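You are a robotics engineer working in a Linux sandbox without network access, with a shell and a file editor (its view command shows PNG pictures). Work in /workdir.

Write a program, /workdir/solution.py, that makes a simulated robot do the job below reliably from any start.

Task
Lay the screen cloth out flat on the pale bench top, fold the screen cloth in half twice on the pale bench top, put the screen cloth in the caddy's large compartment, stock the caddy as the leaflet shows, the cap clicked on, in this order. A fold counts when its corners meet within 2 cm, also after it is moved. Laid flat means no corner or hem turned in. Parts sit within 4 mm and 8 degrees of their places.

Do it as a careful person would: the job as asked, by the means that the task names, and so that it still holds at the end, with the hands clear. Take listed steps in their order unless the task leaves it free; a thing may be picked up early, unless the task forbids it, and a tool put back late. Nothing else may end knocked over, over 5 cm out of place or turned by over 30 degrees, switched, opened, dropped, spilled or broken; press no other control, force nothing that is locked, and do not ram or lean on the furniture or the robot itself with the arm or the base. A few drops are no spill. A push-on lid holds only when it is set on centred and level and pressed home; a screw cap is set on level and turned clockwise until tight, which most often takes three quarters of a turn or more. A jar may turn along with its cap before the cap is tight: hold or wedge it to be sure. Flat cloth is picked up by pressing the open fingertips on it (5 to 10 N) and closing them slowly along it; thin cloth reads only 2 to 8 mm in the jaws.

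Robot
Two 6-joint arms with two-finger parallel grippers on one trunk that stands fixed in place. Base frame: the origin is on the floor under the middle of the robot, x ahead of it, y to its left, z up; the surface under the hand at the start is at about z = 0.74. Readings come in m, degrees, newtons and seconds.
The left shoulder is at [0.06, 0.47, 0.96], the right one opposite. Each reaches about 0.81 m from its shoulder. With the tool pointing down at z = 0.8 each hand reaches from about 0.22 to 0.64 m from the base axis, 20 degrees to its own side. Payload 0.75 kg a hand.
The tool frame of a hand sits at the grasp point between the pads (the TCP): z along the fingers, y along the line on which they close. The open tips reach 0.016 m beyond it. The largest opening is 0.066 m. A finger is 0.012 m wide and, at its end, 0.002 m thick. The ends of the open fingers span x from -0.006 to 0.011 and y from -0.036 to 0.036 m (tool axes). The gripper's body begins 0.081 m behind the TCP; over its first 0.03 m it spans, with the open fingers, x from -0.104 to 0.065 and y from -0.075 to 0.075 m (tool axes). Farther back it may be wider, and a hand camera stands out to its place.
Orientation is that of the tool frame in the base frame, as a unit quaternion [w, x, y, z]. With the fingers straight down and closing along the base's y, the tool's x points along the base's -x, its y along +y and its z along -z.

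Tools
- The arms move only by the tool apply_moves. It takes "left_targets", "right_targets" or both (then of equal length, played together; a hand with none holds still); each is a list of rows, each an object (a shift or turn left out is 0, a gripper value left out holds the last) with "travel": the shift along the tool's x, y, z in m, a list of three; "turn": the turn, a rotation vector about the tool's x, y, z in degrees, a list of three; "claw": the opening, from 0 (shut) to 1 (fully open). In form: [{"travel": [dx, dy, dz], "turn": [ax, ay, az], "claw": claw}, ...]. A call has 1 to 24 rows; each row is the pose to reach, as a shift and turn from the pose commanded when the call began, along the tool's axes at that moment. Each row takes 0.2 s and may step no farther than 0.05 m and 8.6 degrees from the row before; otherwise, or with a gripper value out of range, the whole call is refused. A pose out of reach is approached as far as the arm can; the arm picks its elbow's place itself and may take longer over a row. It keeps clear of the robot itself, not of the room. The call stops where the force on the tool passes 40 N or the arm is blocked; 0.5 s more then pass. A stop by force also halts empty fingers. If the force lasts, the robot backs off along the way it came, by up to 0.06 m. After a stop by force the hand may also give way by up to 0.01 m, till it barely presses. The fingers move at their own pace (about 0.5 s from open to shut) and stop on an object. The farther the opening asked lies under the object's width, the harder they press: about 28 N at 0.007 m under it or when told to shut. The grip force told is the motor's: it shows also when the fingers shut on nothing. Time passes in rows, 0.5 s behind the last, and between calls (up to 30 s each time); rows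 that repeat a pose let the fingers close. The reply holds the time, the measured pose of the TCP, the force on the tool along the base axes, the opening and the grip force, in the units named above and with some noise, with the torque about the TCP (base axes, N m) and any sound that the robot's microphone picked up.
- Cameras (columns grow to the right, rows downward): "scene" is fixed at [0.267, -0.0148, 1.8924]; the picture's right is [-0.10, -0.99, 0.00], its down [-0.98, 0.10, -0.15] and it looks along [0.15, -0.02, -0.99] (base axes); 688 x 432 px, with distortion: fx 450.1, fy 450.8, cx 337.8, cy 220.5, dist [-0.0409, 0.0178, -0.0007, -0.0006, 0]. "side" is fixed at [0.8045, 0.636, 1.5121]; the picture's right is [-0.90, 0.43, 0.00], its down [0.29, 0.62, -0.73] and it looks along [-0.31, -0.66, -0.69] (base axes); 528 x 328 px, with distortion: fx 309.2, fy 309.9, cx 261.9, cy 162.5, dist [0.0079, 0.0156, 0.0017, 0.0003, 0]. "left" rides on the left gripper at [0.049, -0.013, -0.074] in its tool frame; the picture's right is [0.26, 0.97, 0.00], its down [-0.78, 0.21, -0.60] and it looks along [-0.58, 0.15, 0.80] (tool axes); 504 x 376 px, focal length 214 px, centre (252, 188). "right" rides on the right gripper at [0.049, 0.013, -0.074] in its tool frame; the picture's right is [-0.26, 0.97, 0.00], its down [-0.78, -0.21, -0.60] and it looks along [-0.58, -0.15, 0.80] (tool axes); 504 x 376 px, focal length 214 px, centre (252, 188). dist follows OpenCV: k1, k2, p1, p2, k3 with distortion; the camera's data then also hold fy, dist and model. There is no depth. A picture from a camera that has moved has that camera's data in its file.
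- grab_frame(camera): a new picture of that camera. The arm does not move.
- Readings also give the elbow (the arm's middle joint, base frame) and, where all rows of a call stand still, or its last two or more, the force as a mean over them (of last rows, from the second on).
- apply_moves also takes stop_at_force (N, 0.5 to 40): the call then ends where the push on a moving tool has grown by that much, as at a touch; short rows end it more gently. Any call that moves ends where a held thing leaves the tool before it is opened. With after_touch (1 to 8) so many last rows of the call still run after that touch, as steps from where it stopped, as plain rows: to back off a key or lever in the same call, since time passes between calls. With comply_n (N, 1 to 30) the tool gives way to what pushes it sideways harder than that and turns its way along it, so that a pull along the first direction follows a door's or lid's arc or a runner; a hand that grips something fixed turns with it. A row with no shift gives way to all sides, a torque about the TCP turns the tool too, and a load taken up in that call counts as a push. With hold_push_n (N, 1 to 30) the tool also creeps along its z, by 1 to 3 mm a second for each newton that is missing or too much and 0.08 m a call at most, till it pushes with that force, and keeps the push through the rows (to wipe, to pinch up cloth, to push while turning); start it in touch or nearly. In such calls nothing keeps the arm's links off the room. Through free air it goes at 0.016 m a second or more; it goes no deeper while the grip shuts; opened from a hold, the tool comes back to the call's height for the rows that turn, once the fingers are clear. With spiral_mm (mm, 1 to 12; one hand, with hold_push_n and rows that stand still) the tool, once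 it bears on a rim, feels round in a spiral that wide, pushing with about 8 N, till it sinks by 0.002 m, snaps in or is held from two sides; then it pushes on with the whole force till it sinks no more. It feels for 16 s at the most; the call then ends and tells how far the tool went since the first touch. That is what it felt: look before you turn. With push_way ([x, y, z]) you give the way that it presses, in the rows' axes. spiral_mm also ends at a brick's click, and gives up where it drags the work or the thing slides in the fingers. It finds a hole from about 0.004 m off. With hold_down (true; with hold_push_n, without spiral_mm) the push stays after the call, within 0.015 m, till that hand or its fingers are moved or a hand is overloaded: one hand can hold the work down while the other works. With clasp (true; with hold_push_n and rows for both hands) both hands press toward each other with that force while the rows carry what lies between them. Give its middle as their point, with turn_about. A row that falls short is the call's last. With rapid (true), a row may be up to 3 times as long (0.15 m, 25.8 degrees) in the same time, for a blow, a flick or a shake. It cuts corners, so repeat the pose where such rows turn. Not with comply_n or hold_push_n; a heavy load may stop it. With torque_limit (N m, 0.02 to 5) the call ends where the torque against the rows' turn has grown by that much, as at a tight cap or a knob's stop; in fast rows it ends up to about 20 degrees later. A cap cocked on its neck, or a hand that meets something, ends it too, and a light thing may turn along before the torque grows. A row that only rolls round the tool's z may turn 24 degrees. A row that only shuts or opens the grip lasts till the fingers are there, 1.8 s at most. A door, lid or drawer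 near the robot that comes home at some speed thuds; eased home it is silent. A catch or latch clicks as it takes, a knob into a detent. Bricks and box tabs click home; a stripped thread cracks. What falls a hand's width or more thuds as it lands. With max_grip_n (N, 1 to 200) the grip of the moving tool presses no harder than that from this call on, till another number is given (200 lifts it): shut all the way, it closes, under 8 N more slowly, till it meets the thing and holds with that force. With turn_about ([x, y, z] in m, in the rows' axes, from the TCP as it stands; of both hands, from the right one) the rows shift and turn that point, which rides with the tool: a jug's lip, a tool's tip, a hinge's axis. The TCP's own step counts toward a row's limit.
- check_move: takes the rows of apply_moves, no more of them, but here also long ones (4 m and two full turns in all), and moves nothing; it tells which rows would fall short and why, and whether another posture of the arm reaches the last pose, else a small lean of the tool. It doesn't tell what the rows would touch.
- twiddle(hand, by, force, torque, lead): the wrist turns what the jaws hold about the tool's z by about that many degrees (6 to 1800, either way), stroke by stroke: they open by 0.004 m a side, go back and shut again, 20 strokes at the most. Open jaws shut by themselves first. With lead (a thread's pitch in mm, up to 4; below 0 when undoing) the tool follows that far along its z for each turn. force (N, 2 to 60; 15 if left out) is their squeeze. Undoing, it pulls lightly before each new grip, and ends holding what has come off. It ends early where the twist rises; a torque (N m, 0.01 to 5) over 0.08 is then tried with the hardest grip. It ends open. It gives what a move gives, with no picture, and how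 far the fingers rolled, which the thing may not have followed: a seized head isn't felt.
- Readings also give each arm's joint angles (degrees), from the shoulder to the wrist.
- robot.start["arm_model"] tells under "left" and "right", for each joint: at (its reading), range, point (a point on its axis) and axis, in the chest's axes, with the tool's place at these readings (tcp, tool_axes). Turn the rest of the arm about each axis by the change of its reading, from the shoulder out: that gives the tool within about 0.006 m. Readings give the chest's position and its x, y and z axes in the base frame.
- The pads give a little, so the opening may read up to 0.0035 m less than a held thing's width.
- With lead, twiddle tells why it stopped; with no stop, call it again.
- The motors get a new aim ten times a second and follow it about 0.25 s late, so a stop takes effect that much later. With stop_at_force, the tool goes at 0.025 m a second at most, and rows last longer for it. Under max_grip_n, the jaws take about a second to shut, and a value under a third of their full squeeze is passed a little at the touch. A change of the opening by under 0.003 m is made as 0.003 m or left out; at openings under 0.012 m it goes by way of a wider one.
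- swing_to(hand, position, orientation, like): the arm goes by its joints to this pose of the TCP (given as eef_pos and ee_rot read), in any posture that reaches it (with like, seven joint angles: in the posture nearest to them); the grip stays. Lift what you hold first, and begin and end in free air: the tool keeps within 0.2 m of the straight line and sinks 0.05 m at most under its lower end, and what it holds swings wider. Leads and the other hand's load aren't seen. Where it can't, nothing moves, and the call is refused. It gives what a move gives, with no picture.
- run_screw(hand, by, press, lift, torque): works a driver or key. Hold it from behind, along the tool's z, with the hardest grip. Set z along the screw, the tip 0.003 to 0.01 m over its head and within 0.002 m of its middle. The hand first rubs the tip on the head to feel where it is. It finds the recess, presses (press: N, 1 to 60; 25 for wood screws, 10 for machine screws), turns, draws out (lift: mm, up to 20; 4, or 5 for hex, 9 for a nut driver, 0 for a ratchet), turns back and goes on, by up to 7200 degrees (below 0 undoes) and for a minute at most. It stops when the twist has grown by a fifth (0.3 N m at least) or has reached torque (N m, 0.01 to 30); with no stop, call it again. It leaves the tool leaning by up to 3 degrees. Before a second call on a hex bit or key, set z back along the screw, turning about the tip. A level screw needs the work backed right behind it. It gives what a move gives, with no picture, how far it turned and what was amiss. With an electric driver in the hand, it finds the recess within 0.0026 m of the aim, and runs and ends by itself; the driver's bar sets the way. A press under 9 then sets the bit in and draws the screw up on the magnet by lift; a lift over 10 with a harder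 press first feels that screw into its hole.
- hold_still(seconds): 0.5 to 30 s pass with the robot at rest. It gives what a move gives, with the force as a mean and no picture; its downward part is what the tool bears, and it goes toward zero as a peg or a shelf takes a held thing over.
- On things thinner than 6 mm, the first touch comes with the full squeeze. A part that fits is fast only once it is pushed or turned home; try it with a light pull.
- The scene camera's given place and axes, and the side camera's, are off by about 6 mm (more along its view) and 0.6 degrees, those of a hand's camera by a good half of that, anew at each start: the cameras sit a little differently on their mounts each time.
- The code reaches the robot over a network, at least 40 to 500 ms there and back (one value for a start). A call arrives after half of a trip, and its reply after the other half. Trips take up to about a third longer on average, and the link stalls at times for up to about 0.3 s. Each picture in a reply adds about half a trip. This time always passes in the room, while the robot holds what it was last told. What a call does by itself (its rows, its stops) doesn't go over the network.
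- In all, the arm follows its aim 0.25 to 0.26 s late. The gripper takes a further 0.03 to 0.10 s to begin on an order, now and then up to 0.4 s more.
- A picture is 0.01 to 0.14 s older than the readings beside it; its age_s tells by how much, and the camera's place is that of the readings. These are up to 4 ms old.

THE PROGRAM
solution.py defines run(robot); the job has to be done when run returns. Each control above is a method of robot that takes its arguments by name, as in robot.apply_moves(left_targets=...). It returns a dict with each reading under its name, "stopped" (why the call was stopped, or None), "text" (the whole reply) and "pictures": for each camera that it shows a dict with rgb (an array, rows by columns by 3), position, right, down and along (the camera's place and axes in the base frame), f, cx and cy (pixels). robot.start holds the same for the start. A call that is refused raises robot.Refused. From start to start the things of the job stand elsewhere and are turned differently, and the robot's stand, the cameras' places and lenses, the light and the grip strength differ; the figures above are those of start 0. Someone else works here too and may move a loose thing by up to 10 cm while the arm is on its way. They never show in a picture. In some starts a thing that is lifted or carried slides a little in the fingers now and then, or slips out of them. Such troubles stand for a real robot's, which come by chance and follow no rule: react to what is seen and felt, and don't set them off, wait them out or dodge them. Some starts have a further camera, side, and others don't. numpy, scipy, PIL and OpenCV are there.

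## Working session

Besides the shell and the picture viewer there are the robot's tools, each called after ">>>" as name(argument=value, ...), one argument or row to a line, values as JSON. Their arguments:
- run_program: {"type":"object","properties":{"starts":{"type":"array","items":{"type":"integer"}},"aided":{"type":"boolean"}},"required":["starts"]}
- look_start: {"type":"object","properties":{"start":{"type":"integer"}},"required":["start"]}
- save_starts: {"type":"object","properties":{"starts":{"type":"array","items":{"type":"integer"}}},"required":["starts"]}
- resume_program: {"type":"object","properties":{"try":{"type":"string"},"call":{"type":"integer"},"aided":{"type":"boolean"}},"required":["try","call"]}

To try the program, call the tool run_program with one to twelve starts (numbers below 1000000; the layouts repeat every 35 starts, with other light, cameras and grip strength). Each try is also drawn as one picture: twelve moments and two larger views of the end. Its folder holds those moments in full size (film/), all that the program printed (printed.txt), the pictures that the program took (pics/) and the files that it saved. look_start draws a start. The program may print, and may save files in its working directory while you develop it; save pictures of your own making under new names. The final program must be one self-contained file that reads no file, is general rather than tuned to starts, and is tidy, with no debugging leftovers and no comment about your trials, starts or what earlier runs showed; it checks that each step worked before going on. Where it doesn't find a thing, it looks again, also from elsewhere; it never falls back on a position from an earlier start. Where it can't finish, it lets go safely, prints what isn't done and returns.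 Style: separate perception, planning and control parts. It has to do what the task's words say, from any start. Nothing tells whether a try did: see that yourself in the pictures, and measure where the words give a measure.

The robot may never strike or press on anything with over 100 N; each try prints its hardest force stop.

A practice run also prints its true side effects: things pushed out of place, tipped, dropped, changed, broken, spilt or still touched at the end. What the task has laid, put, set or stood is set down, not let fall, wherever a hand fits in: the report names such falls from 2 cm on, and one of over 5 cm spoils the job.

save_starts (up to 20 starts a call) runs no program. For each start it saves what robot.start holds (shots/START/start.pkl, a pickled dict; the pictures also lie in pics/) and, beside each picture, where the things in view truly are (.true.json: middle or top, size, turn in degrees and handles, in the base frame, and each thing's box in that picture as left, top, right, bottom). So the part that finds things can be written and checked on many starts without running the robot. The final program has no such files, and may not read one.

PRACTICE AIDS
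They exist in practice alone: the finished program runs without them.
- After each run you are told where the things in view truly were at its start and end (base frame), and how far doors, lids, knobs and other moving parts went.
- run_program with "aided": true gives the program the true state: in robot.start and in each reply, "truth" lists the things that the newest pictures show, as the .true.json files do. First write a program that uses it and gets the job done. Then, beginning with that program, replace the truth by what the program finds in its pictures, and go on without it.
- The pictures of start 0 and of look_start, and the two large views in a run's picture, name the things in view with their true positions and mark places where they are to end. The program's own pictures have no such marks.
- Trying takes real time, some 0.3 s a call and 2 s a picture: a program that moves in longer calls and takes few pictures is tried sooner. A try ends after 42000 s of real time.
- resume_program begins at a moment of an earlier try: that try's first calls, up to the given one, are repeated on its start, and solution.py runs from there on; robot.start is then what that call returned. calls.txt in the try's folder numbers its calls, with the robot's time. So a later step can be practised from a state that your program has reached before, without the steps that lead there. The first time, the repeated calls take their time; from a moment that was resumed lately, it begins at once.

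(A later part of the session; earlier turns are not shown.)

```bash
cd /workdir/dev; cat > x4.py <<'E'
def tipinfo(rig,bench,corner,tag):
    t=TRUTH['screen cloth']; C=tc(); k=length(C[:,:2]-corner).argmin(); u=unit(corner-bench.cloth.middle); E=np.array(t['corners']); e=E[length(E[:,:2]-corner).argmin()]
    f=lambda p:'in %3.0f side %3.0f z %2.0f'%(1000*(corner-p[:2])@u,1000*(corner-p[:2])@[-u[1],u[0]],1000*p[2]-740)
    log('TIP',tag,'c%d'%k,f(C[k]),'| extreme',f(e),'| top',t['top_z'],'miss %.1f'%(-1000*bench.cloth.depth(corner)[0]),'w',[a.width for a in rig.arms.values()])
def corner_near(bench,p): F=bench.cloth.full_corners(); return F[length(F-p).argmin()]
def arch_plan(errors,bench,corner,outer,width,dip=0):
    outward,solids,options=unit(corner-bench.cloth.middle),bench.solids(),[]
    for side in SIDES:
        for end in pinches(errors[side],Spot(corner-(outer+width/2)*outward,heading(outward)+90,0,width),solids):
            end=end.dipping(heading(-outward),dip)
            start=replace(end,place=end.place-(end.opening-0.006)/2*outward,opening=0.006)
            options+=[(side,start,end)] if start.possible(errors[side],solids) else []
    return min(options,key=lambda o:o[2].cost,default=None)
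def arch(rig,bench,p,tag,outer=0.006,width=0.034,close=None,hold=0,force=5.0,dip=0):
    corner=corner_near(bench,p); side,start,end=arch_plan(rig.errors,bench,corner,outer,width,dip); arm=rig.arms[side]
    def pic(t): shot(rig.look(side),tag+'_'+t); tipinfo(rig,bench,corner,tag+' '+t)
    come_down(rig,{side:start}); pic('down')
    shares=np.r_[[0.0]*5,eased(12),1.0]
    rig.play({side:[arm.goal]*5+straight(arm.goal,end.above(0.001),count=12)},{side:0.006*(1-shares)+width*shares},hold_push_n=force); pic('flat')
    if hold: rig.take(rig.robot.hold_still(seconds=hold))
    if close:
        rig.play({side:[arm.goal.shifted(UP*0.0002*(r%2)) for r in range(7)]},{side:np.linspace(width,close,5)[1:]}); pic('arch')
    lift_off(rig,[side]); pic('up')
    look_at_cloth(rig,bench); tipinfo(rig,bench,corner_near(bench,p),tag+' RESULT')
E
cat > t18.py <<'E'
def run(robot):
    rig=rejoin(robot,'067_start45/ready.pkl',472)
    try:
        bench=Bench(rig.look('scene',2)); look_at_cloth(rig,bench); p=np.array([0.29,0.04]); tipinfo(rig,bench,corner_near(bench,p),'start')
        arch(rig,bench,p,'A')
        arch(rig,bench,p,'B',hold=30)
        arch(rig,bench,p,'C',close=0.025)
        arch(rig,bench,p,'D',close=0.018)
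        arch(rig,bench,p,'E',close=0.012)
    except Exception: log(traceback.format_exc())
    log('real',time.time()-T0)
E
python3 build.py dbg.py x4.py t18.py; grep -n "^47[0-4]" ../runs/067_start45/calls.txt | cut -c1-200; sed -n 1,60p ../src/24_bench.py; grep -n "def clear_room" -A22 ../src/*.py
```

```text
470:470 1035.3 s apply_moves
471:471 1035.4 s grab_frame
472:472 1035.5 s grab_frame
473:473 1043.0 s apply_moves
474:474 1044.8 s apply_moves


# ======================================================================================
# Perception: the caddy's sockets, and what is known of the bench
# ======================================================================================

BENCH_WIDTH, WIDTH_IN_USE = 1.24, 1.06      # leads lie along the right end
LINING = 0.004                    # the floors of the tray and the caddy lie this high above the bench
TRAY = Solid(np.zeros(2), BENCH_Z + 0.018, half=(0.04, 0.125))
CADDY = Solid(np.zeros(2), BENCH_Z + 0.036, half=(0.14, 0.106))
COMPARTMENT = Solid(np.array([-0.036, 0.0]), BENCH_Z + LINING, half=(0.1, 0.101))
SOCKETS = {     # from left to right as the leaflet has them: place in the caddy, height and middle radius of the rim
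    BOTTLE: ((0.103, 0.0762), 0.0357, 0.021), BRUSH: ((0.103, 0.0282), 0.0357, 0.0103),
    TUBE: ((0.103, -0.0148), 0.0357, 0.0155), BULB: ((0.103, -0.072), 0.0252, 0.0175)}
TRUNK = [Solid(np.zeros(2), 0.843, half=(0.16, 0.284)), Solid(np.zeros(2), 0.808, half=(0.189, 0.5)),
         *(Solid(SHOULDER[side][:2], 0.885, 0.121) for side in SIDES)]      # what the arms keep clear of by themselves
COLLAR = 0.103                    # the height on the bottle of the collar over which the cap goes
CAP_SEAT = 0.0925                 # the height on the bottle of the cap's lower edge when it is on


def rim_points(caddy, part, wider=0.0):
    place, height, radius = SOCKETS[part]
    circle = np.array([direction(angle) for angle in range(0, 360, 8)])
    return at_height(caddy.place(place) + (radius + wider) * circle, BENCH_Z + height + caddy.top - CADDY.top)


def rim_in_view(view, caddy, part):
    """Which points of a socket's rim the picture shows."""
    pixels = view.project(rim_points(caddy, part))
    return view.inside(pixels, 3) & (sample(view.hidden, pixels) == 0)


def fit_sockets(view, caddy, part, empty):
    """The caddy moved to where the empty sockets' rims shine, one of them best; and how clearly that one shows.
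    Where several rims are in view, their spacing also tells how far below the camera they are."""
    shade, middle = np.log(blur(view.rgb.mean(2), 0.6) + 4), rim_points(caddy, part).mean(0)
    slope = (middle - view.pose.place)[:2] / (middle - view.pose.place)[2]

    def moved(x, y, rise=0.0, turn=0.0):
        place = middle[:2] + [x, y] + rise * slope + rot_z(turn)[:2, :2] @ (caddy.middle - middle[:2])
        return replace(caddy, middle=place, top=caddy.top + rise, yaw=caddy.yaw + turn)

    def shine(box, which):
        hole, inner, outer, beside = (sample(shade, view.project(rim_points(box, which, wider)))
                                      for wider in (-0.0022, -0.0008, 0.0008, 0.0022))
        steps = (inner - hole).clip(-0.1, 0.3) + (outer - beside).clip(-0.1, 0.3)
        return (steps * rim_in_view(view, box, which)).mean()

    all_shine = lambda x: sum(shine(moved(*x), which) for which in [part, *empty])
    fit = max(itertools.product(np.arange(-0.015, 0.0151, 0.0015), repeat=2), key=all_shine)
    fit = climb(lambda x: shine(moved(*x), part), fit, [0.001, 0.001])
    if sum(rim_in_view(view, moved(*fit), which).mean() > 0.6 for which in empty) > 1:
        rises = np.arange(-0.006, 0.0061, 0.002) + CADDY.top - caddy.top
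        fit = climb(all_shine, max(([*fit, rise, turn] for rise in rises for turn in (-1, 0, 1)), key=all_shine), [0.0005, 0.0005, 0.001, 0.5])
    return moved(*fit), shine(moved(*fit), part)


class Bench:
    """What is known of the bench top and the things on it."""

../src/62_part_jobs.py:102:def clear_room(rig, bench):
../src/62_part_jobs.py-103-    """Stand the parts aside that are in the way of the work on the cloth. One that the cloth covers has to wait."""
../src/62_part_jobs.py-104-    left_out, patience = [], {part: len(plans) + 2 for part, plans in bench.failed.items()}
../src/62_part_jobs.py-105-    for _ in range(12):
../src/62_part_jobs.py-106-        survey(rig, bench)
../src/62_part_jobs.py-107-        in_way = [part for part in bench.in_the_way() if part not in left_out and len(bench.failed[part]) < patience[part]]
../src/62_part_jobs.py-108-        if not in_way:
../src/62_part_jobs.py-109-            break
../src/62_part_jobs.py-110-        part = max(in_way, key=lambda part: bench.loose[part].middle[1])
../src/62_part_jobs.py-111-        here, keep_out = bench.loose[part].middle[:2], [bench.work_area(0.09)]
../src/62_part_jobs.py-112-        no_nearer = [Solid(here - [0, 1], 0, half=(1, 1.05))]
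../src/62_part_jobs.py-113-        if not (shift_part(rig, bench, part, keep_out, lambda spots: length(spots - here) - spots[:, 1])
../src/62_part_jobs.py-114-                or shift_part(rig, bench, part, no_nearer, lambda spots: length(spots - SHOULDER["left"][:2]))):
../src/62_part_jobs.py-115-            left_out.append(part)
../src/62_part_jobs.py-116-
../src/62_part_jobs.py-117-
../src/62_part_jobs.py-118-def stock_part(rig, bench, part):
../src/62_part_jobs.py-119-    """Put one part in its place, by way of the middle of the bench if the right hand cannot reach it."""
../src/62_part_jobs.py-120-    relay = lambda spots: length(spots - [bench.corner[0] + 0.14, -0.06])
../src/62_part_jobs.py-121-    for _ in range(12):
../src/62_part_jobs.py-122-        survey(rig, bench)
../src/62_part_jobs.py-123-        sighting, rig.heard = locate(rig, bench, part), ""
../src/62_part_jobs.py-124-        plan = sighting.standing and plan_transfer(rig.errors["right"], bench, sighting, [bench.seat(part)], bench.failed[part])
```

>>> resume_program(
  try="067_start45",
  call=472,
  aided=true,
)

```text
start 45: the program ran to its end; ended at 1184 s after 78 calls; force stops 0; side effects: none; picture: runs/078_start45/film.png
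truly, at the start (base frame, m): screen cloth middle [0.474, 0.214, 0.756], its own corners [[0.576, 0.226, 0.75], [0.52, 0.238, 0.741], [0.42, 0.309, 0.741], [0.487, 0.138, 0.745]], 24% lying open; pale bench top top [0.645, -0.14, 0.74], turned 90.0 degrees; caddy's large compartment top [0.464, -0.435, 0.744], turned -90.0 degrees; screen cleaner middle [0.282, 0.184, 0.799], turned -47.0 degrees; dusting brush middle [0.343, 0.186, 0.8], turned -90.0 degrees; swab tube middle [0.377, 0.003, 0.785], turned 53.0 degrees; air bulb middle [0.323, 0.283, 0.805], turned 165.0 degrees; pump cap middle [0.426, 0.105, 0.755], turned -147.0 degrees; supplies tray middle [0.343, 0.181, 0.749], turned -90.0 degrees
truly, at the end (base frame, m): screen cloth middle [0.375, -0.055, 0.743], its own corners [[0.226, -0.182, 0.724], [0.508, -0.211, 0.746], [0.521, 0.083, 0.741], [0.275, 0.091, 0.754]], 89% lying open; pale bench top top [0.645, -0.14, 0.74], turned 90.0 degrees; caddy's large compartment top [0.464, -0.435, 0.744], turned -90.0 degrees; screen cleaner middle [0.282, 0.184, 0.799], turned -47.0 degrees; dusting brush middle [0.344, 0.186, 0.8], turned -90.0 degrees; swab tube middle [0.347, 0.416, 0.785], turned 98.0 degrees; air bulb middle [0.323, 0.283, 0.805], turned 165.0 degrees; pump cap middle [0.428, 0.415, 0.755], turned -28.0 degrees; supplies tray middle [0.344, 0.181, 0.749], turned -90.0 degrees
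```

```bash
cd /workdir/runs/078_start45; grep -E "TIP|NOTE|Error|real|corners" log.txt | cut -c1-250; ls *.jpg; cat ../../dev/z.py; cd ../../dev; rm -f ../view/a.png; python3 z.py 4 '../runs/078_start45/s*_[ACE]_*.jpg'
```

```text
[478 t1037] f0 corners [[294, -265, 741], [580, -247, 746], [572, 41, 741], [300, 19, 763]] gaps [287, 413, 285, 288, 387, 274] open 0.97 top 0.763 
[478 t1037] TIP start c3 in  21 side   7 z 23 | extreme in  15 side  14 z 12 | top 0.763 miss 19.0 w [0.0, 0.0617]
[482 t1049] TIP A down c3 in  20 side   8 z 23 | extreme in  14 side  15 z 12 | top 0.763 miss 19.0 w [0.0, 0.0053]
[484 t1053] TIP A flat c3 in   3 side  14 z 24 | extreme in  -3 side  21 z 15 | top 0.764 miss 19.0 w [0.0, 0.0342]
[487 t1056] TIP A up c3 in   1 side  14 z 23 | extreme in  -5 side  21 z 13 | top 0.763 miss 19.0 w [0.0, 0.0346]
[491 t1061] f1 corners [[279, -245, 741], [567, -244, 746], [569, 49, 741], [291, 38, 763]] gaps [288, 413, 284, 293, 395, 279] open 0.99 top 0.763 
[491 t1061] TIP A RESULT c3 in  22 side   8 z 23 | extreme in  16 side  15 z 13 | top 0.763 miss 20.3 w [0.0, 0.0346]
[495 t1070] TIP B down c3 in  22 side   7 z 23 | extreme in  17 side  15 z 13 | top 0.763 miss 20.3 w [0.0, 0.0051]
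[497 t1074] TIP B flat c3 in   3 side  13 z 26 | extreme in   2 side  23 z 16 | top 0.766 miss 20.3 w [0.0, 0.0323]
[501 t1107] TIP B up c3 in  13 side  10 z 27 | extreme in   5 side -11 z  8 | top 0.767 miss 20.3 w [0.0, 0.0327]
[505 t1113] f2 corners [[262, -226, 741], [551, -236, 746], [559, 58, 741], [286, 46, 767]] gaps [289, 411, 274, 294, 388, 274] open 0.97 top 0.767 
[505 t1113] TIP B RESULT c3 in  25 side   9 z 27 | extreme in  18 side -12 z  8 | top 0.767 miss 21.0 w [0.0, 0.0327]
[509 t1121] TIP C down c3 in  22 side  11 z 27 | extreme in  18 side -11 z  8 | top 0.767 miss 21.0 w [0.0, 0.0053]
[511 t1126] TIP C flat c3 in   3 side  25 z 28 | extreme in  -0 side  16 z 19 | top 0.768 miss 21.0 w [0.0, 0.0331]
[513 t1128] TIP C arch c3 in   1 side  24 z 28 | extreme in  -1 side  12 z 20 | top 0.768 miss 21.0 w [0.0, 0.0243]
[516 t1130] TIP C up c3 in  12 side  19 z 30 | extreme in   2 side  -1 z 12 | top 0.77 miss 21.0 w [0.0, 0.0245]
[520 t1136] f3 corners [[243, -205, 741], [532, -226, 746], [547, 69, 741], [284, 63, 770]] gaps [290, 409, 273, 295, 382, 265] open 0.94 top 0.77 
[520 t1136] TIP C RESULT c3 in  35 side   9 z 30 | extreme in  26 side -11 z 12 | top 0.77 miss 28.3 w [0.0, 0.0245]
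[524 t1144] TIP D down c3 in  23 side  18 z 18 | extreme in  22 side   6 z 13 | top 0.758 miss 28.3 w [0.0, 0.0051]
[526 t1149] TIP D flat c3 in   8 side  22 z 14 | extreme in   3 side   3 z  0 | top 0.756 miss 28.3 w [0.0, 0.0344]
[528 t1152] TIP D arch c3 in   9 side  25 z  9 | extreme in   9 side  25 z  9 | top 0.759 miss 28.3 w [0.0, 0.0163]
[531 t1154] TIP D up c3 in   3 side  19 z 16 | extreme in   3 side  19 z 16 | top 0.762 miss 28.3 w [0.0, 0.019]
[535 t1160] f4 corners [[226, -182, 724], [508, -211, 746], [521, 83, 741], [271, 93, 756]] gaps [284, 397, 280, 294, 386, 251] open 0.89 top 0.762 
[535 t1160] TIP D RESULT c3 in  47 side   2 z 16 | extreme in  47 side   2 z 16 | top 0.762 miss 48.1 w [0.0, 0.019]
[539 t1168] TIP E down c3 in  49 side   3 z  6 | extreme in  47 side  -9 z  1 | top 0.762 miss 48.1 w [0.0, 0.0055]
[541 t1173] TIP E flat c3 in  53 side   9 z  8 | extreme in  54 side -19 z  4 | top 0.76 miss 48.1 w [0.0, 0.0344]
[543 t1176] TIP E arch c3 in  51 side   5 z 14 | extreme in  54 side -21 z  4 | top 0.76 miss 48.1 w [0.0, 0.012]
[546 t1178] TIP E up c3 in  51 side   5 z 14 | extreme in  54 side -21 z  4 | top 0.76 miss 48.1 w [0.0, 0.0122]
[550 t1184] f5 corners [[226, -182, 724], [508, -211, 746], [521, 83, 741], [275, 91, 754]] gaps [284, 397, 279, 294, 382, 246] open 0.89 top 0.76 
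[550 t1184] TIP E RESULT c3 in  41 side  10 z 14 | extreme in  42 side -15 z  4 | top 0.76 miss 40.5 w [0.0, 0.0122]
[550 t1184] real 1179.301916360855
s478_f0_top.jpg
s482_A_down.jpg
s484_A_flat.jpg
s487_A_up.jpg
s491_f1_top.jpg
s495_B_down.jpg
s497_B_flat.jpg
s501_B_up.jpg
s505_f2_top.jpg
s509_C_down.jpg
s511_C_flat.jpg
s513_C_arch.jpg
s516_C_up.jpg
s520_f3_top.jpg
s524_D_down.jpg
s526_D_flat.jpg
s528_D_arch.jpg
s531_D_up.jpg
s535_f4_top.jpg
s539_E_down.jpg
s541_E_flat.jpg
s543_E_arch.jpg
s546_E_up.jpg
s550_f5_top.jpg
# z.py cols file... : c*.pkl -> zoomed top view round the cloth with true corners; jpg as is
from a23 import *
from PIL import Image
import os
def zoomed(f,half=float(os.environ.get("H",0.17))):
    cell=half/189
    b,V,d=loadc(f); m=b.cloth.middle; g=Grid(m-half,m+half,cell)
    im=np.clip(cv2.remap(V.rgb.astype(np.float32),g.pixels(V,BENCH_Z+0.005),None,cv2.INTER_CUBIC),0,255).astype(np.uint8)
    for k,c in enumerate(d['truth'].get('screen cloth',{}).get('own_corners',[])):
        p=tuple(int(v) for v in g.index(np.array(c))[::-1]); cv2.circle(im,p,3,(255,0,0),1); cv2.putText(im,str(k),(p[0]+4,p[1]-4+10*(k%2)),0,.4,(255,0,0),1)
    return im
cols=int(sys.argv[1]); ims=[]
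for pat in sys.argv[2:]:
    for f in sorted(glob.glob('/workdir/runs/'+pat)):
        im=zoomed(f) if f.endswith('.pkl') else np.array(Image.open(f).convert('RGB'))
        s=min(376/im.shape[0],504/im.shape[1]); im=cv2.resize(im,None,fx=s,fy=s,interpolation=cv2.INTER_AREA)
        cv2.putText(im,'/'.join(f.split('/')[-2:])[:-4],(3,12),0,.42,(0,0,255),1); ims.append(im)
rows=[]
for i in range(0,len(ims),cols):
    rows.append(np.hstack([np.pad(x,((0,378-x.shape[0]),(0,2),(0,0))) for x in ims[i:i+cols]]))
W=max(r.shape[1] for r in rows); os.makedirs('/workdir/view',exist_ok=True)
Image.fromarray(np.vstack([np.pad(r,((0,0),(0,W-r.shape[1]),(0,0))) for r in rows])).save('/workdir/view/a.png')
```

```bash
cd /workdir/dev; rm -f ../view/a.png; python3 z.py 3 '078_start45/s*_[AB]_*.jpg'
```

```text
(no output)
```

View /workdir/view/a.png

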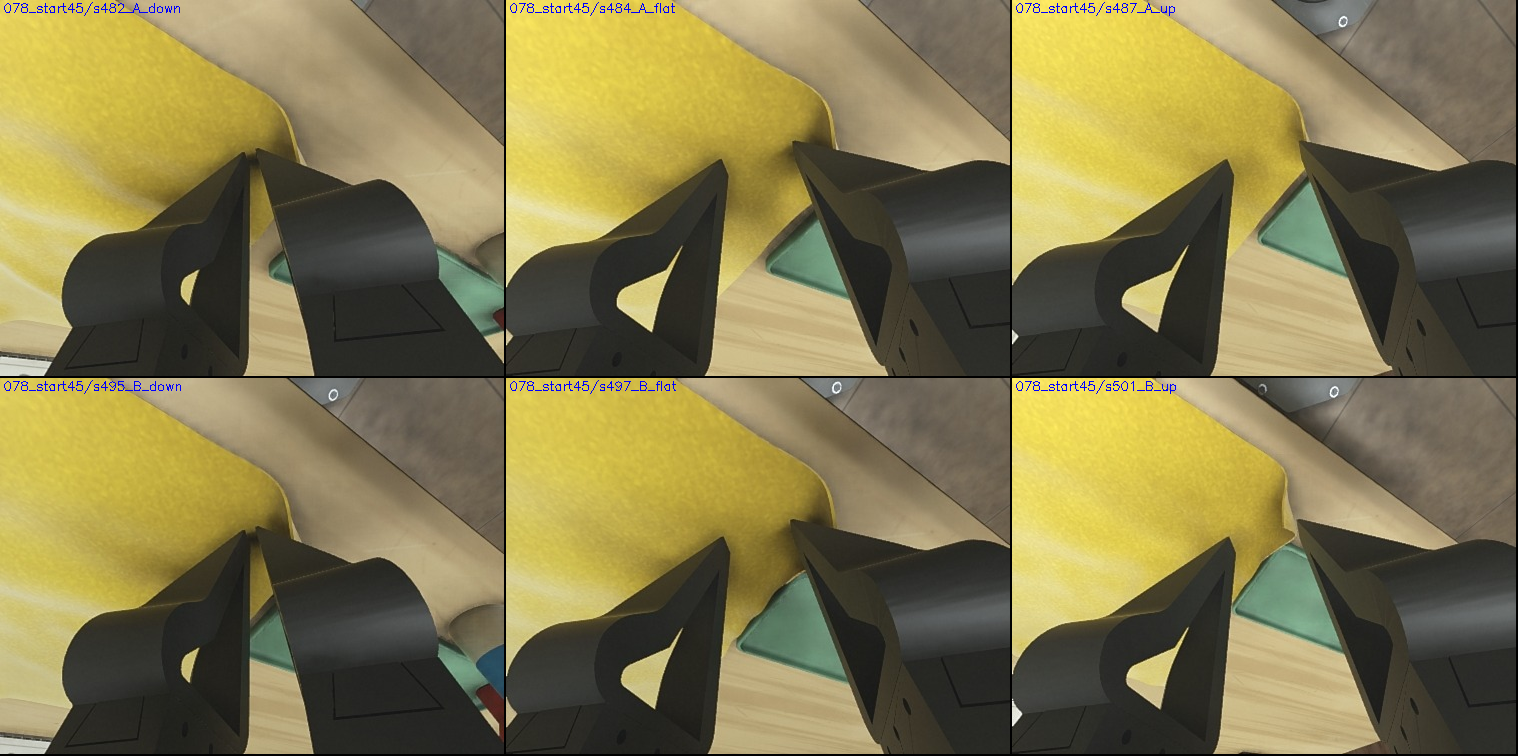

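```bash
cd /workdir/dev; cat >> x4.py <<'E'
def rocked(grip,pin,outward,width,dip,height=0.0):
    g=replace(grip,place=pin+width/2*np.cos(np.radians(dip))*outward).dipping(heading(-outward),dip)
    return g.above(height+width/2*abs(np.sin(np.radians(dip))))
def arch(rig,bench,p,tag,outer=0.006,width=0.034,close=None,hold=0,force=5.0,dip=12):
    corner=corner_near(bench,p); side,start,end=arch_plan(rig.errors,bench,corner,outer,width,dip); arm=rig.arms[side]
    out=unit(corner-bench.cloth.middle); pin=corner-(outer+width)*out
    def pic(t): shot(rig.look(side),tag+'_'+t); tipinfo(rig,bench,corner,tag+' '+t)
    come_down(rig,{side:start}); bear_down(rig,[side],force)
    W=0.006+(width-0.006)*eased(10)
    rig.play({side:[rocked(end,pin,out,w,dip,0.0005) for w in W]},{side:W}); pic('open')
    rig.play({side:[rocked(end,pin,out,width,d,0.0005) for d in np.linspace(dip,0,5)]}); pic('flat')
    if hold: rig.take(rig.robot.hold_still(seconds=hold))
    if close:
        rig.play({side:[arm.goal.shifted(UP*0.0002*(r%2)) for r in range(7)]},{side:np.linspace(width,close,5)[1:]}); pic('arch')
    lift_off(rig,[side]); pic('up')
    look_at_cloth(rig,bench); tipinfo(rig,bench,corner_near(bench,p),tag+' RESULT')
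E
python3 build.py dbg.py x4.py t18.py
```

```text
(no output)
```

>>> resume_program(
  try="067_start45",
  call=472,
  aided=true,
)

```text
start 45: the program ran to its end; ended at 1190 s after 88 calls; force stops 0; side effects: none; picture: runs/079_start45/film.png
truly, at the start (base frame, m): screen cloth middle [0.474, 0.214, 0.756], its own corners [[0.576, 0.226, 0.75], [0.52, 0.238, 0.741], [0.42, 0.309, 0.741], [0.487, 0.138, 0.745]], 24% lying open; pale bench top top [0.645, -0.14, 0.74], turned 90.0 degrees; caddy's large compartment top [0.464, -0.435, 0.744], turned -90.0 degrees; screen cleaner middle [0.282, 0.184, 0.799], turned -47.0 degrees; dusting brush middle [0.343, 0.186, 0.8], turned -90.0 degrees; swab tube middle [0.377, 0.003, 0.785], turned 53.0 degrees; air bulb middle [0.323, 0.283, 0.805], turned 165.0 degrees; pump cap middle [0.426, 0.105, 0.755], turned -147.0 degrees; supplies tray middle [0.343, 0.181, 0.749], turned -90.0 degrees
truly, at the end (base frame, m): screen cloth middle [0.429, -0.102, 0.742], its own corners [[0.285, -0.248, 0.741], [0.575, -0.249, 0.746], [0.575, 0.042, 0.741], [0.295, 0.042, 0.745]], 97% lying open; pale bench top top [0.645, -0.14, 0.74], turned 90.0 degrees; caddy's large compartment top [0.464, -0.435, 0.744], turned -90.0 degrees; screen cleaner middle [0.282, 0.184, 0.799], turned -47.0 degrees; dusting brush middle [0.343, 0.186, 0.8], turned -90.0 degrees; swab tube middle [0.347, 0.416, 0.785], turned 98.0 degrees; air bulb middle [0.323, 0.283, 0.805], turned 165.0 degrees; pump cap middle [0.428, 0.415, 0.755], turned -28.0 degrees; supplies tray middle [0.343, 0.181, 0.749], turned -90.0 degrees
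```

```bash
cd /workdir/runs/079_start45; grep -E "TIP|NOTE|Error|real|corners" log.txt | cut -c1-200; cd ../../dev; rm -f ../view/a.png; python3 z.py 4 '079_start45/s*_[CDE]_*.jpg'
```

```text
[478 t1037] f0 corners [[294, -265, 741], [580, -247, 746], [572, 41, 741], [300, 19, 763]] gaps [287, 413, 285, 288, 387, 274] open 0.97 top 0.763 
[478 t1037] TIP start c3 in  20 side   7 z 23 | extreme in  15 side  14 z 12 | top 0.763 miss 18.6 w [0.0, 0.0617]
[484 t1052] TIP A open c3 in   3 side   7 z 10 | extreme in   3 side   7 z 10 | top 0.75 miss 18.6 w [0.0, 0.034]
[486 t1054] TIP A flat c3 in   0 side   6 z  1 | extreme in   0 side   6 z  1 | top 0.749 miss 18.6 w [0.0, 0.034]
[489 t1056] TIP A up c3 in  16 side   7 z 22 | extreme in  13 side  15 z 11 | top 0.762 miss 18.6 w [0.0, 0.034]
[493 t1062] f1 corners [[294, -264, 741], [580, -247, 746], [572, 41, 741], [297, 22, 762]] gaps [287, 413, 287, 288, 391, 276] open 0.97 top 0.762 
[493 t1062] TIP A RESULT c3 in  16 side   5 z 22 | extreme in  13 side  14 z 11 | top 0.762 miss 16.6 w [0.0, 0.034]
[499 t1074] TIP B open c3 in   3 side   7 z 10 | extreme in   3 side   7 z 10 | top 0.75 miss 16.6 w [0.0, 0.034]
[501 t1076] TIP B flat c3 in   1 side   6 z  1 | extreme in   1 side   6 z  1 | top 0.749 miss 16.6 w [0.0, 0.034]
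[505 t1109] TIP B up c3 in  15 side   7 z 22 | extreme in  13 side  15 z 10 | top 0.762 miss 16.6 w [0.0, 0.034]
[509 t1114] f2 corners [[293, -263, 741], [580, -247, 746], [572, 41, 741], [298, 24, 762]] gaps [287, 413, 288, 288, 391, 275] open 0.97 top 0.762 
[509 t1114] TIP B RESULT c3 in  15 side   5 z 22 | extreme in  13 side  13 z 10 | top 0.762 miss 15.7 w [0.0, 0.034]
[515 t1128] TIP C open c3 in   4 side   7 z 10 | extreme in   4 side   7 z 10 | top 0.75 miss 15.7 w [0.0, 0.034]
[517 t1129] TIP C flat c3 in   1 side   6 z  1 | extreme in   1 side   6 z  1 | top 0.749 miss 15.7 w [0.0, 0.034]
[519 t1132] TIP C arch c3 in   2 side   6 z  3 | extreme in   2 side   6 z  3 | top 0.749 miss 15.7 w [0.0, 0.0255]
[522 t1134] TIP C up c3 in  13 side   8 z 20 | extreme in  13 side   8 z 20 | top 0.76 miss 15.7 w [0.0, 0.0255]
[526 t1140] f3 corners [[293, -262, 741], [580, -247, 746], [572, 41, 741], [298, 27, 760]] gaps [287, 412, 290, 288, 393, 275] open 0.97 top 0.76 
[526 t1140] TIP C RESULT c3 in  11 side   6 z 20 | extreme in  11 side   6 z 20 | top 0.76 miss 12.7 w [0.0, 0.0255]
[532 t1153] TIP D open c3 in   4 side   9 z 12 | extreme in   4 side   9 z 12 | top 0.752 miss 12.7 w [0.0, 0.0325]
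[534 t1155] TIP D flat c3 in  -0 side   8 z  1 | extreme in  -0 side   8 z  1 | top 0.751 miss 12.7 w [0.0, 0.0325]
[536 t1157] TIP D arch c3 in   6 side   7 z  1 | extreme in   6 side   7 z  1 | top 0.752 miss 12.7 w [0.0, 0.0181]
[539 t1159] TIP D up c3 in   7 side   8 z 14 | extreme in   7 side   8 z 14 | top 0.754 miss 12.7 w [0.0, 0.0181]
[543 t1165] f4 corners [[291, -257, 741], [580, -247, 746], [572, 41, 741], [297, 31, 754]] gaps [289, 410, 288, 288, 397, 275] open 0.97 top 0.754 
[543 t1165] TIP D RESULT c3 in   9 side   2 z 14 | extreme in   9 side   2 z 14 | top 0.754 miss 10.1 w [0.0, 0.0181]
[549 t1178] TIP E open c3 in   6 side   7 z  9 | extreme in   6 side   7 z  9 | top 0.752 miss 10.1 w [0.0, 0.0338]
[551 t1180] TIP E flat c3 in   4 side   6 z  0 | extreme in   4 side   6 z  0 | top 0.752 miss 10.1 w [0.0, 0.0338]
[553 t1182] TIP E arch c3 in  14 side   5 z  0 | extreme in  14 side   5 z  0 | top 0.752 miss 10.1 w [0.0, 0.012]
[556 t1185] TIP E up c3 in  -1 side   9 z  5 | extreme in  -1 side   9 z  5 | top 0.75 miss 10.1 w [0.0, 0.0122]
[560 t1190] f5 corners [[285, -248, 741], [575, -249, 746], [575, 42, 741], [295, 42, 745]] gaps [290, 410, 290, 291, 404, 280] open 0.97 top 0.75 
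[560 t1190] TIP E RESULT c3 in   8 side   9 z  5 | extreme in   8 side   9 z  5 | top 0.75 miss 8.8 w [0.0, 0.0122]
[560 t1190] real 197.31362962722778
```

```bash
cd /workdir/dev; cat ed.py; cp -r ../src ../src_ctx17; python3 - <<'E'
from ed import *
import re
p='/workdir/src/33_plan_cloth.py'; s=open(p).read()
a=s.index('def plan_stroke'); b=s.index('def plan_slide')
s=s[:a]+'''def pinning(grip, pin, outward, opening, lift):
    """The pose in which one fingertip is on the cloth at pin, and the other so far outwards and so high above it."""
    dip = np.degrees(np.arcsin(lift / opening))
    return replace(grip, place=pin + opening / 2 * outward).dipping(heading(-outward), dip).above(lift / 2)


def plan_stroke(errors, bench, corner):
    """How to take the curl out of a corner. One finger pins the cloth; the other sweeps out over the corner, comes down
    on its tip, and arches it the other way and back. Give the hand, its first grip, and its poses and openings; or None."""
    outward, solids = unit(corner - bench.cloth.middle), bench.solids()
    width = np.clip(0.004 - 2 * bench.cloth.depth(corner)[0], 0.034, 0.058)
    pin, options = corner - (width + 0.006) * outward, []
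    openings = np.r_[0.006 + (width - 0.006) * eased(9), [width] * 4, np.interp(range(1, 12), (0, 5, 6, 11), (width, 0.012, 0.012, width))]
    lifts = np.r_[np.minimum(0.2 * openings[:9], 0.0065), np.linspace(0.005, 0, 3), [0] * 12]
    for side in SIDES:
        for grip in pinches(errors[side], Spot(pin + width / 2 * outward, heading(outward) + 90, 15, width), solids):
            start = replace(grip, place=pin + 0.003 * outward, opening=0.006).dipping(heading(-outward), 11.5)
            if start.possible(errors[side], solids):
                options.append((side, start, [pinning(grip, pin, outward, *row) for row in zip(openings, lifts)], openings))
    return min(options, key=lambda option: option[1].cost, default=None)


'''+s[b:]
open(p,'w').write(s)
p='/workdir/src/51_cloth_skills.py'; s=open(p).read()
a=s.index('def sweep'); b=s.index('def release')
s=s[:a]+'''def draw_along(rig, presses, shifts):
    """Press on the cloth at two places and shift them: apart, to take out the pleats between, or both the same way."""
    come_down(rig, presses)
    starts = {side: rig.arms[side].goal for side in shifts}
    rig.play({side: [start] * 5 + straight(start, start.shifted(np.r_[shifts[side], 0]), count=12) for side, start in starts.items()},
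             hold_push_n=3.0)
    log('swept', {s: (a.width, mm(a.goal.tip[:2]), mm(a.pose.tip - a.goal.tip), a.force.round().tolist()) for s, a in rig.arms.items()})  #D
    lift_off(rig, shifts)


def stroke(rig, side, start, poses, openings):
    come_down(rig, {side: start})
    bear_down(rig, [side], 5.0)
    rig.play({side: poses}, {side: openings})
    film(rig, 'stroke', [side])  #D
    lift_off(rig, [side])


'''+s[b:]
open(p,'w').write(s)
p='/workdir/src/63_cloth_jobs.py'; s=open(p).read()
a=s.index('def stroke_corners'); b=s.index('def smooth')
s=s[:a]+'''def stroke_corners(rig, bench):
    """Stroke each corner that falls short by a little, for as long as that brings it out."""
    in_vain = [bench.cloth.middle]
    for _ in range(8):
        before, corners = bench.cloth, bench.cloth.full_corners()
        lacks = -before.depth(corners)
        corners = corners[(lacks > 0.007) & (lacks < 0.03) & (cdist(corners, in_vain).min(1) > 0.1)]
        if before.share < 0.93 or not len(corners):
            return
        if plan := plan_stroke(rig.errors, bench, corners[0]):
            stroke(rig, *plan)
            log('DID k', mm(corners[0]))  #D
            look_at_cloth(rig, bench)
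        if bench.cloth.depth(corners[0]) < before.depth(corners[0]) + 0.0025:
            in_vain.append(corners[0])


'''+s[b:]
open(p,'w').write(s)
E
cat > t19.py <<'E'
FILM+=['stroke']
def allt(rig,bench,tag):
    for c in bench.cloth.full_corners(): tipinfo(rig,bench,c,tag)
def run(robot):
    rig=rejoin(robot,'067_start45/ready.pkl',472)
    try:
        bench=Bench(rig.look('scene',2)); look_at_cloth(rig,bench); allt(rig,bench,'start')
        if FLIP:
            pr=Progress(np.zeros((0,2)),near_misses=2); pr.note_lay(spread_once(rig,bench,pr),bench.cloth); pr.near_misses=0
            global stroke_corners
            sc=stroke_corners; stroke_corners=lambda *a:None
            pr.note_lay(spread_once(rig,bench,pr),bench.cloth); allt(rig,bench,'flipped'); checkpoint(rig,'flipped'); stroke_corners=sc
        stroke_corners(rig,bench); allt(rig,bench,'end')
    except Exception: log(traceback.format_exc())
    log('real',time.time()-T0)
E
echo "FLIP=0" > var.py; python3 build.py dbg.py x4.py t19.py var.py
```

```text
def sub(p,*pairs):
    p='/workdir/'+p; s=open(p).read()
    for a,b in pairs:
        assert s.count(a)==1,(p,a,s.count(a)); s=s.replace(a,b)
    open(p,'w').write(s)
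def cut(p,a,b,new):
    p='/workdir/'+p; s=open(p).read(); i=s.index(a); j=s.index(b,i) if b else len(s); open(p,'w').write(s[:i]+new+s[j:])

def rep(p,a,b): sub('src/'+p,(a,b))
```

>>> resume_program(
  try="067_start45",
  call=472,
  aided=true,
)

```text
start 45: the program ran to its end; ended at 1086 s after 30 calls; force stops 0; side effects: none; picture: runs/080_start45/film.png
truly, at the start (base frame, m): screen cloth middle [0.474, 0.214, 0.756], its own corners [[0.576, 0.226, 0.75], [0.52, 0.238, 0.741], [0.42, 0.309, 0.741], [0.487, 0.138, 0.745]], 24% lying open; pale bench top top [0.645, -0.14, 0.74], turned 90.0 degrees; caddy's large compartment top [0.464, -0.435, 0.744], turned -90.0 degrees; screen cleaner middle [0.282, 0.184, 0.799], turned -47.0 degrees; dusting brush middle [0.343, 0.186, 0.8], turned -90.0 degrees; swab tube middle [0.377, 0.003, 0.785], turned 53.0 degrees; air bulb middle [0.323, 0.283, 0.805], turned 165.0 degrees; pump cap middle [0.426, 0.105, 0.755], turned -147.0 degrees; supplies tray middle [0.343, 0.181, 0.749], turned -90.0 degrees
truly, at the end (base frame, m): screen cloth middle [0.429, -0.107, 0.742], its own corners [[0.292, -0.259, 0.741], [0.58, -0.247, 0.746], [0.573, 0.041, 0.741], [0.289, 0.031, 0.751]], 98% lying open; pale bench top top [0.645, -0.14, 0.74], turned 90.0 degrees; caddy's large compartment top [0.464, -0.435, 0.744], turned -90.0 degrees; screen cleaner middle [0.282, 0.184, 0.799], turned -47.0 degrees; dusting brush middle [0.343, 0.186, 0.8], turned -90.0 degrees; swab tube middle [0.347, 0.416, 0.785], turned 98.0 degrees; air bulb middle [0.323, 0.283, 0.805], turned 165.0 degrees; pump cap middle [0.428, 0.415, 0.755], turned -28.0 degrees; supplies tray middle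 [0.343, 0.181, 0.749], turned -90.0 degrees
```

```bash
cd /workdir/runs/080_start45; grep -E "TIP|NOTE|Error|real|corners|DID|area" log.txt | cut -c1-200; cd ../../dev; echo "FLIP=1" > var.py; python3 build.py dbg.py x4.py t19.py var.py
```

```text
[478 t1037] f0 corners [[294, -265, 741], [580, -247, 746], [572, 41, 741], [300, 19, 763]] gaps [287, 413, 285, 288, 387, 274] open 0.97 top 0.763 
[478 t1037] f0 area 0.967 sides [267.1, 290.6, 282.8, 285.4] bulge [4.8, 18.3, 2.4, 3.2] miss [5.7, 18.6, 4.6, -2.0] 
[478 t1037] TIP start c2 in  -1 side   1 z  1 | extreme in  -1 side   1 z  1 | top 0.763 miss 5.7 w [0.0, 0.0617]
[478 t1037] TIP start c3 in  20 side   7 z 23 | extreme in  15 side  14 z 12 | top 0.763 miss 18.6 w [0.0, 0.0617]
[478 t1037] TIP start c0 in   6 side  -3 z  1 | extreme in   6 side  -3 z  1 | top 0.763 miss 4.6 w [0.0, 0.0617]
[478 t1037] TIP start c1 in  -5 side  -4 z  6 | extreme in  -5 side  -4 z  6 | top 0.763 miss -2.0 w [0.0, 0.0617]
[484 t1055] stroke corners [[293, -261, 741], [580, -247, 746], [572, 41, 741], [288, 34, 741]] gaps [287, 411, 295, 288, 405, 284] open 0.97 top 0.749 
[486 t1057] DID k [280.7, 28.1]
[490 t1062] f1 corners [[293, -261, 741], [580, -247, 746], [572, 41, 741], [289, 30, 751]] gaps [287, 411, 291, 288, 402, 283] open 0.97 top 0.751 
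[490 t1062] f1 area 0.973 sides [280.2, 288.4, 283.7, 286.1] bulge [5.9, 8.3, 3.0, 2.8] miss [5.4, 7.2, 4.0, -2.1] FLAT
[496 t1078] stroke corners [[292, -259, 741], [580, -247, 746], [573, 41, 741], [286, 35, 741]] gaps [288, 411, 294, 288, 407, 287] open 0.98 top 0.749 
[498 t1080] DID k [280.0, 29.4]
[502 t1086] f2 corners [[292, -259, 741], [580, -247, 746], [573, 41, 741], [289, 31, 751]] gaps [288, 411, 290, 288, 402, 284] open 0.98 top 0.751 
[502 t1086] f2 area 0.976 sides [281.7, 285.6, 285.7, 285.4] bulge [7.6, 7.5, 3.9, 3.2] miss [5.7, 7.5, 5.2, -1.6] FLAT
[502 t1086] TIP end c2 in  -1 side   2 z  1 | extreme in  -1 side   2 z  1 | top 0.751 miss 5.7 w [0.0, 0.0338]
[502 t1086] TIP end c3 in   7 side   8 z 11 | extreme in   7 side   8 z 11 | top 0.751 miss 7.5 w [0.0, 0.0338]
[502 t1086] TIP end c0 in   7 side  -3 z  1 | extreme in   7 side  -3 z  1 | top 0.751 miss 5.2 w [0.0, 0.0338]
[502 t1086] TIP end c1 in  -5 side  -5 z  6 | extreme in  -5 side  -5 z  6 | top 0.751 miss -1.6 w [0.0, 0.0338]
[502 t1086] real 57.671210050582886
```

>>> resume_program(
  try="067_start45",
  call=472,
  aided=true,
)

```text
start 45: the program ran to its end; ended at 1200 s after 81 calls; force stops 0; side effects: none; picture: runs/081_start45/film.png
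truly, at the start (base frame, m): screen cloth middle [0.474, 0.214, 0.756], its own corners [[0.576, 0.226, 0.75], [0.52, 0.238, 0.741], [0.42, 0.309, 0.741], [0.487, 0.138, 0.745]], 24% lying open; pale bench top top [0.645, -0.14, 0.74], turned 90.0 degrees; caddy's large compartment top [0.464, -0.435, 0.744], turned -90.0 degrees; screen cleaner middle [0.282, 0.184, 0.799], turned -47.0 degrees; dusting brush middle [0.343, 0.186, 0.8], turned -90.0 degrees; swab tube middle [0.377, 0.003, 0.785], turned 53.0 degrees; air bulb middle [0.323, 0.283, 0.805], turned 165.0 degrees; pump cap middle [0.426, 0.105, 0.755], turned -147.0 degrees; supplies tray middle [0.343, 0.181, 0.749], turned -90.0 degrees
truly, at the end (base frame, m): screen cloth middle [0.417, -0.1, 0.742], its own corners [[0.556, -0.247, 0.742], [0.279, -0.249, 0.741], [0.271, 0.047, 0.741], [0.546, 0.028, 0.741]], 98% lying open; pale bench top top [0.645, -0.14, 0.74], turned 90.0 degrees; caddy's large compartment top [0.464, -0.435, 0.744], turned -90.0 degrees; screen cleaner middle [0.282, 0.184, 0.799], turned -47.0 degrees; dusting brush middle [0.343, 0.186, 0.8], turned -90.0 degrees; swab tube middle [0.347, 0.416, 0.785], turned 98.0 degrees; air bulb middle [0.323, 0.283, 0.805], turned 165.0 degrees; pump cap middle [0.428, 0.415, 0.755], turned -28.0 degrees; supplies tray middle [0.343, 0.181, 0.749], turned -90.0 degrees
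```

```bash
cd /workdir/runs/081_start45; grep -E "TIP|NOTE|Error|real|corners|DID|area|CHECK" log.txt | cut -c1-200
```

```text
[478 t1037] f0 corners [[294, -265, 741], [580, -247, 746], [572, 41, 741], [300, 19, 763]] gaps [287, 413, 285, 288, 387, 274] open 0.97 top 0.763 
[478 t1037] f0 area 0.967 sides [267.1, 290.6, 282.8, 285.4] bulge [4.8, 18.3, 2.4, 3.2] miss [5.7, 18.6, 4.6, -2.0] 
[478 t1037] TIP start c2 in  -1 side   1 z  1 | extreme in  -1 side   1 z  1 | top 0.763 miss 5.7 w [0.0, 0.0617]
[478 t1037] TIP start c3 in  20 side   7 z 23 | extreme in  15 side  14 z 12 | top 0.763 miss 18.6 w [0.0, 0.0617]
[478 t1037] TIP start c0 in   6 side  -3 z  1 | extreme in   6 side  -3 z  1 | top 0.763 miss 4.6 w [0.0, 0.0617]
[478 t1037] TIP start c1 in  -5 side  -4 z  6 | extreme in  -5 side  -4 z  6 | top 0.763 miss -2.0 w [0.0, 0.0617]
[488 t1062] hang corners [[433, -188, 861], [435, -188, 1035], [417, 107, 1044], [397, 91, 876]] gaps [174, 348, 282, 296, 323, 170] open 0.09 top 1.095 
[489 t1067] DID Flip away gap 262 flap 31
[496 t1076] f1 corners [[514, -256, 742], [349, -252, 748], [346, 40, 744], [501, 24, 741]] gaps [165, 340, 280, 292, 315, 156] open 0.77 top 0.755 
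[496 t1076] f1 area 0.757 sides [291.7, 217.9, 289.0, 209.3] bulge [2.8, 3.1, 16.8, 4.9] miss [0.7, 2.6, 5.5, 15.7] 
[506 t1098] hang corners [[431, -193, 1053], [419, -177, 843], [422, 116, 861], [425, 96, 1063]] gaps [211, 364, 289, 294, 351, 203] open 0.08 top 1.093 
[508 t1104] DID deep away gap 263 flap 37
[515 t1119] f2 corners [[523, -258, 741], [297, -250, 741], [309, 42, 741], [503, 19, 747]] gaps [226, 369, 278, 292, 339, 195] open 0.77 top 0.769 
[515 t1119] f2 area 0.765 sides [290.8, 220.5, 281.2, 206.2] bulge [7.4, 4.9, 13.3, 10.6] miss [1.8, 2.1, 2.9, 15.7] 
[523 t1139] DID pull [[298.0, -47.2], [526.0, -52.9]]
[528 t1147] f3 corners [[543, -248, 741], [283, -252, 741], [271, 43, 741], [540, 27, 741]] gaps [260, 398, 275, 295, 379, 269] open 0.94 top 0.756 
[528 t1147] f3 area 0.949 sides [270.8, 291.5, 256.0, 285.8] bulge [5.8, 10.1, 5.1, 20.9] miss [8.1, 2.0, 1.8, 3.8] 
[535 t1165] DID pull [[259.3, 41.2], [546.5, -241.8]]
[540 t1173] f4 corners [[556, -246, 742], [280, -250, 741], [267, 46, 741], [539, 29, 741]] gaps [276, 411, 276, 296, 381, 273] open 0.98 top 0.75 
[540 t1173] f4 area 0.975 sides [272.0, 291.8, 273.8, 288.9] bulge [5.2, 6.2, 2.3, 16.9] miss [7.9, 3.0, 2.5, 3.5] 
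[540 t1173] TIP flipped c3 in  14 side   1 z  1 | extreme in   1 side  -8 z  4 | top 0.75 miss 7.9 w [0.0, 0.0]
[540 t1173] TIP flipped c2 in   1 side   3 z  1 | extreme in   1 side   3 z  1 | top 0.75 miss 3.0 w [0.0, 0.0]
[540 t1173] TIP flipped c1 in   3 side  -0 z  1 | extreme in   3 side  -0 z  1 | top 0.75 miss 2.5 w [0.0, 0.0]
[540 t1173] TIP flipped c0 in   1 side  -4 z  2 | extreme in   1 side  -4 z  2 | top 0.75 miss 3.5 w [0.0, 0.0]
[541 t1177] CHECKPOINT flipped real 182
[547 t1192] stroke corners [[556, -247, 742], [279, -249, 741], [271, 47, 741], [546, 25, 740]] gaps [277, 409, 272, 296, 383, 276] open 0.98 top 0.752 
[549 t1194] DID k [548.4, 39.6]
[553 t1200] f5 corners [[556, -247, 742], [279, -249, 741], [271, 47, 741], [546, 28, 741]] gaps [277, 409, 275, 296, 385, 276] open 0.98 top 0.751 
[553 t1200] f5 area 0.976 sides [287.8, 294.2, 272.9, 271.5] bulge [16.9, 6.9, 2.5, 5.3] miss [8.0, 2.6, 2.6, 4.4] 
[553 t1200] TIP end c3 in  13 side  -4 z  1 | extreme in   1 side   5 z  1 | top 0.751 miss 8.0 w [0.0338, 0.0]
[553 t1200] TIP end c2 in   2 side   4 z  1 | extreme in   2 side   4 z  1 | top 0.751 miss 2.6 w [0.0338, 0.0]
[553 t1200] TIP end c1 in   4 side   0 z  1 | extreme in   4 side   0 z  1 | top 0.751 miss 2.6 w [0.0338, 0.0]
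[553 t1200] TIP end c0 in   1 side  -3 z  2 | extreme in   1 side  -3 z  2 | top 0.751 miss 4.4 w [0.0338, 0.0]
[553 t1200] real 204.70650458335876
```

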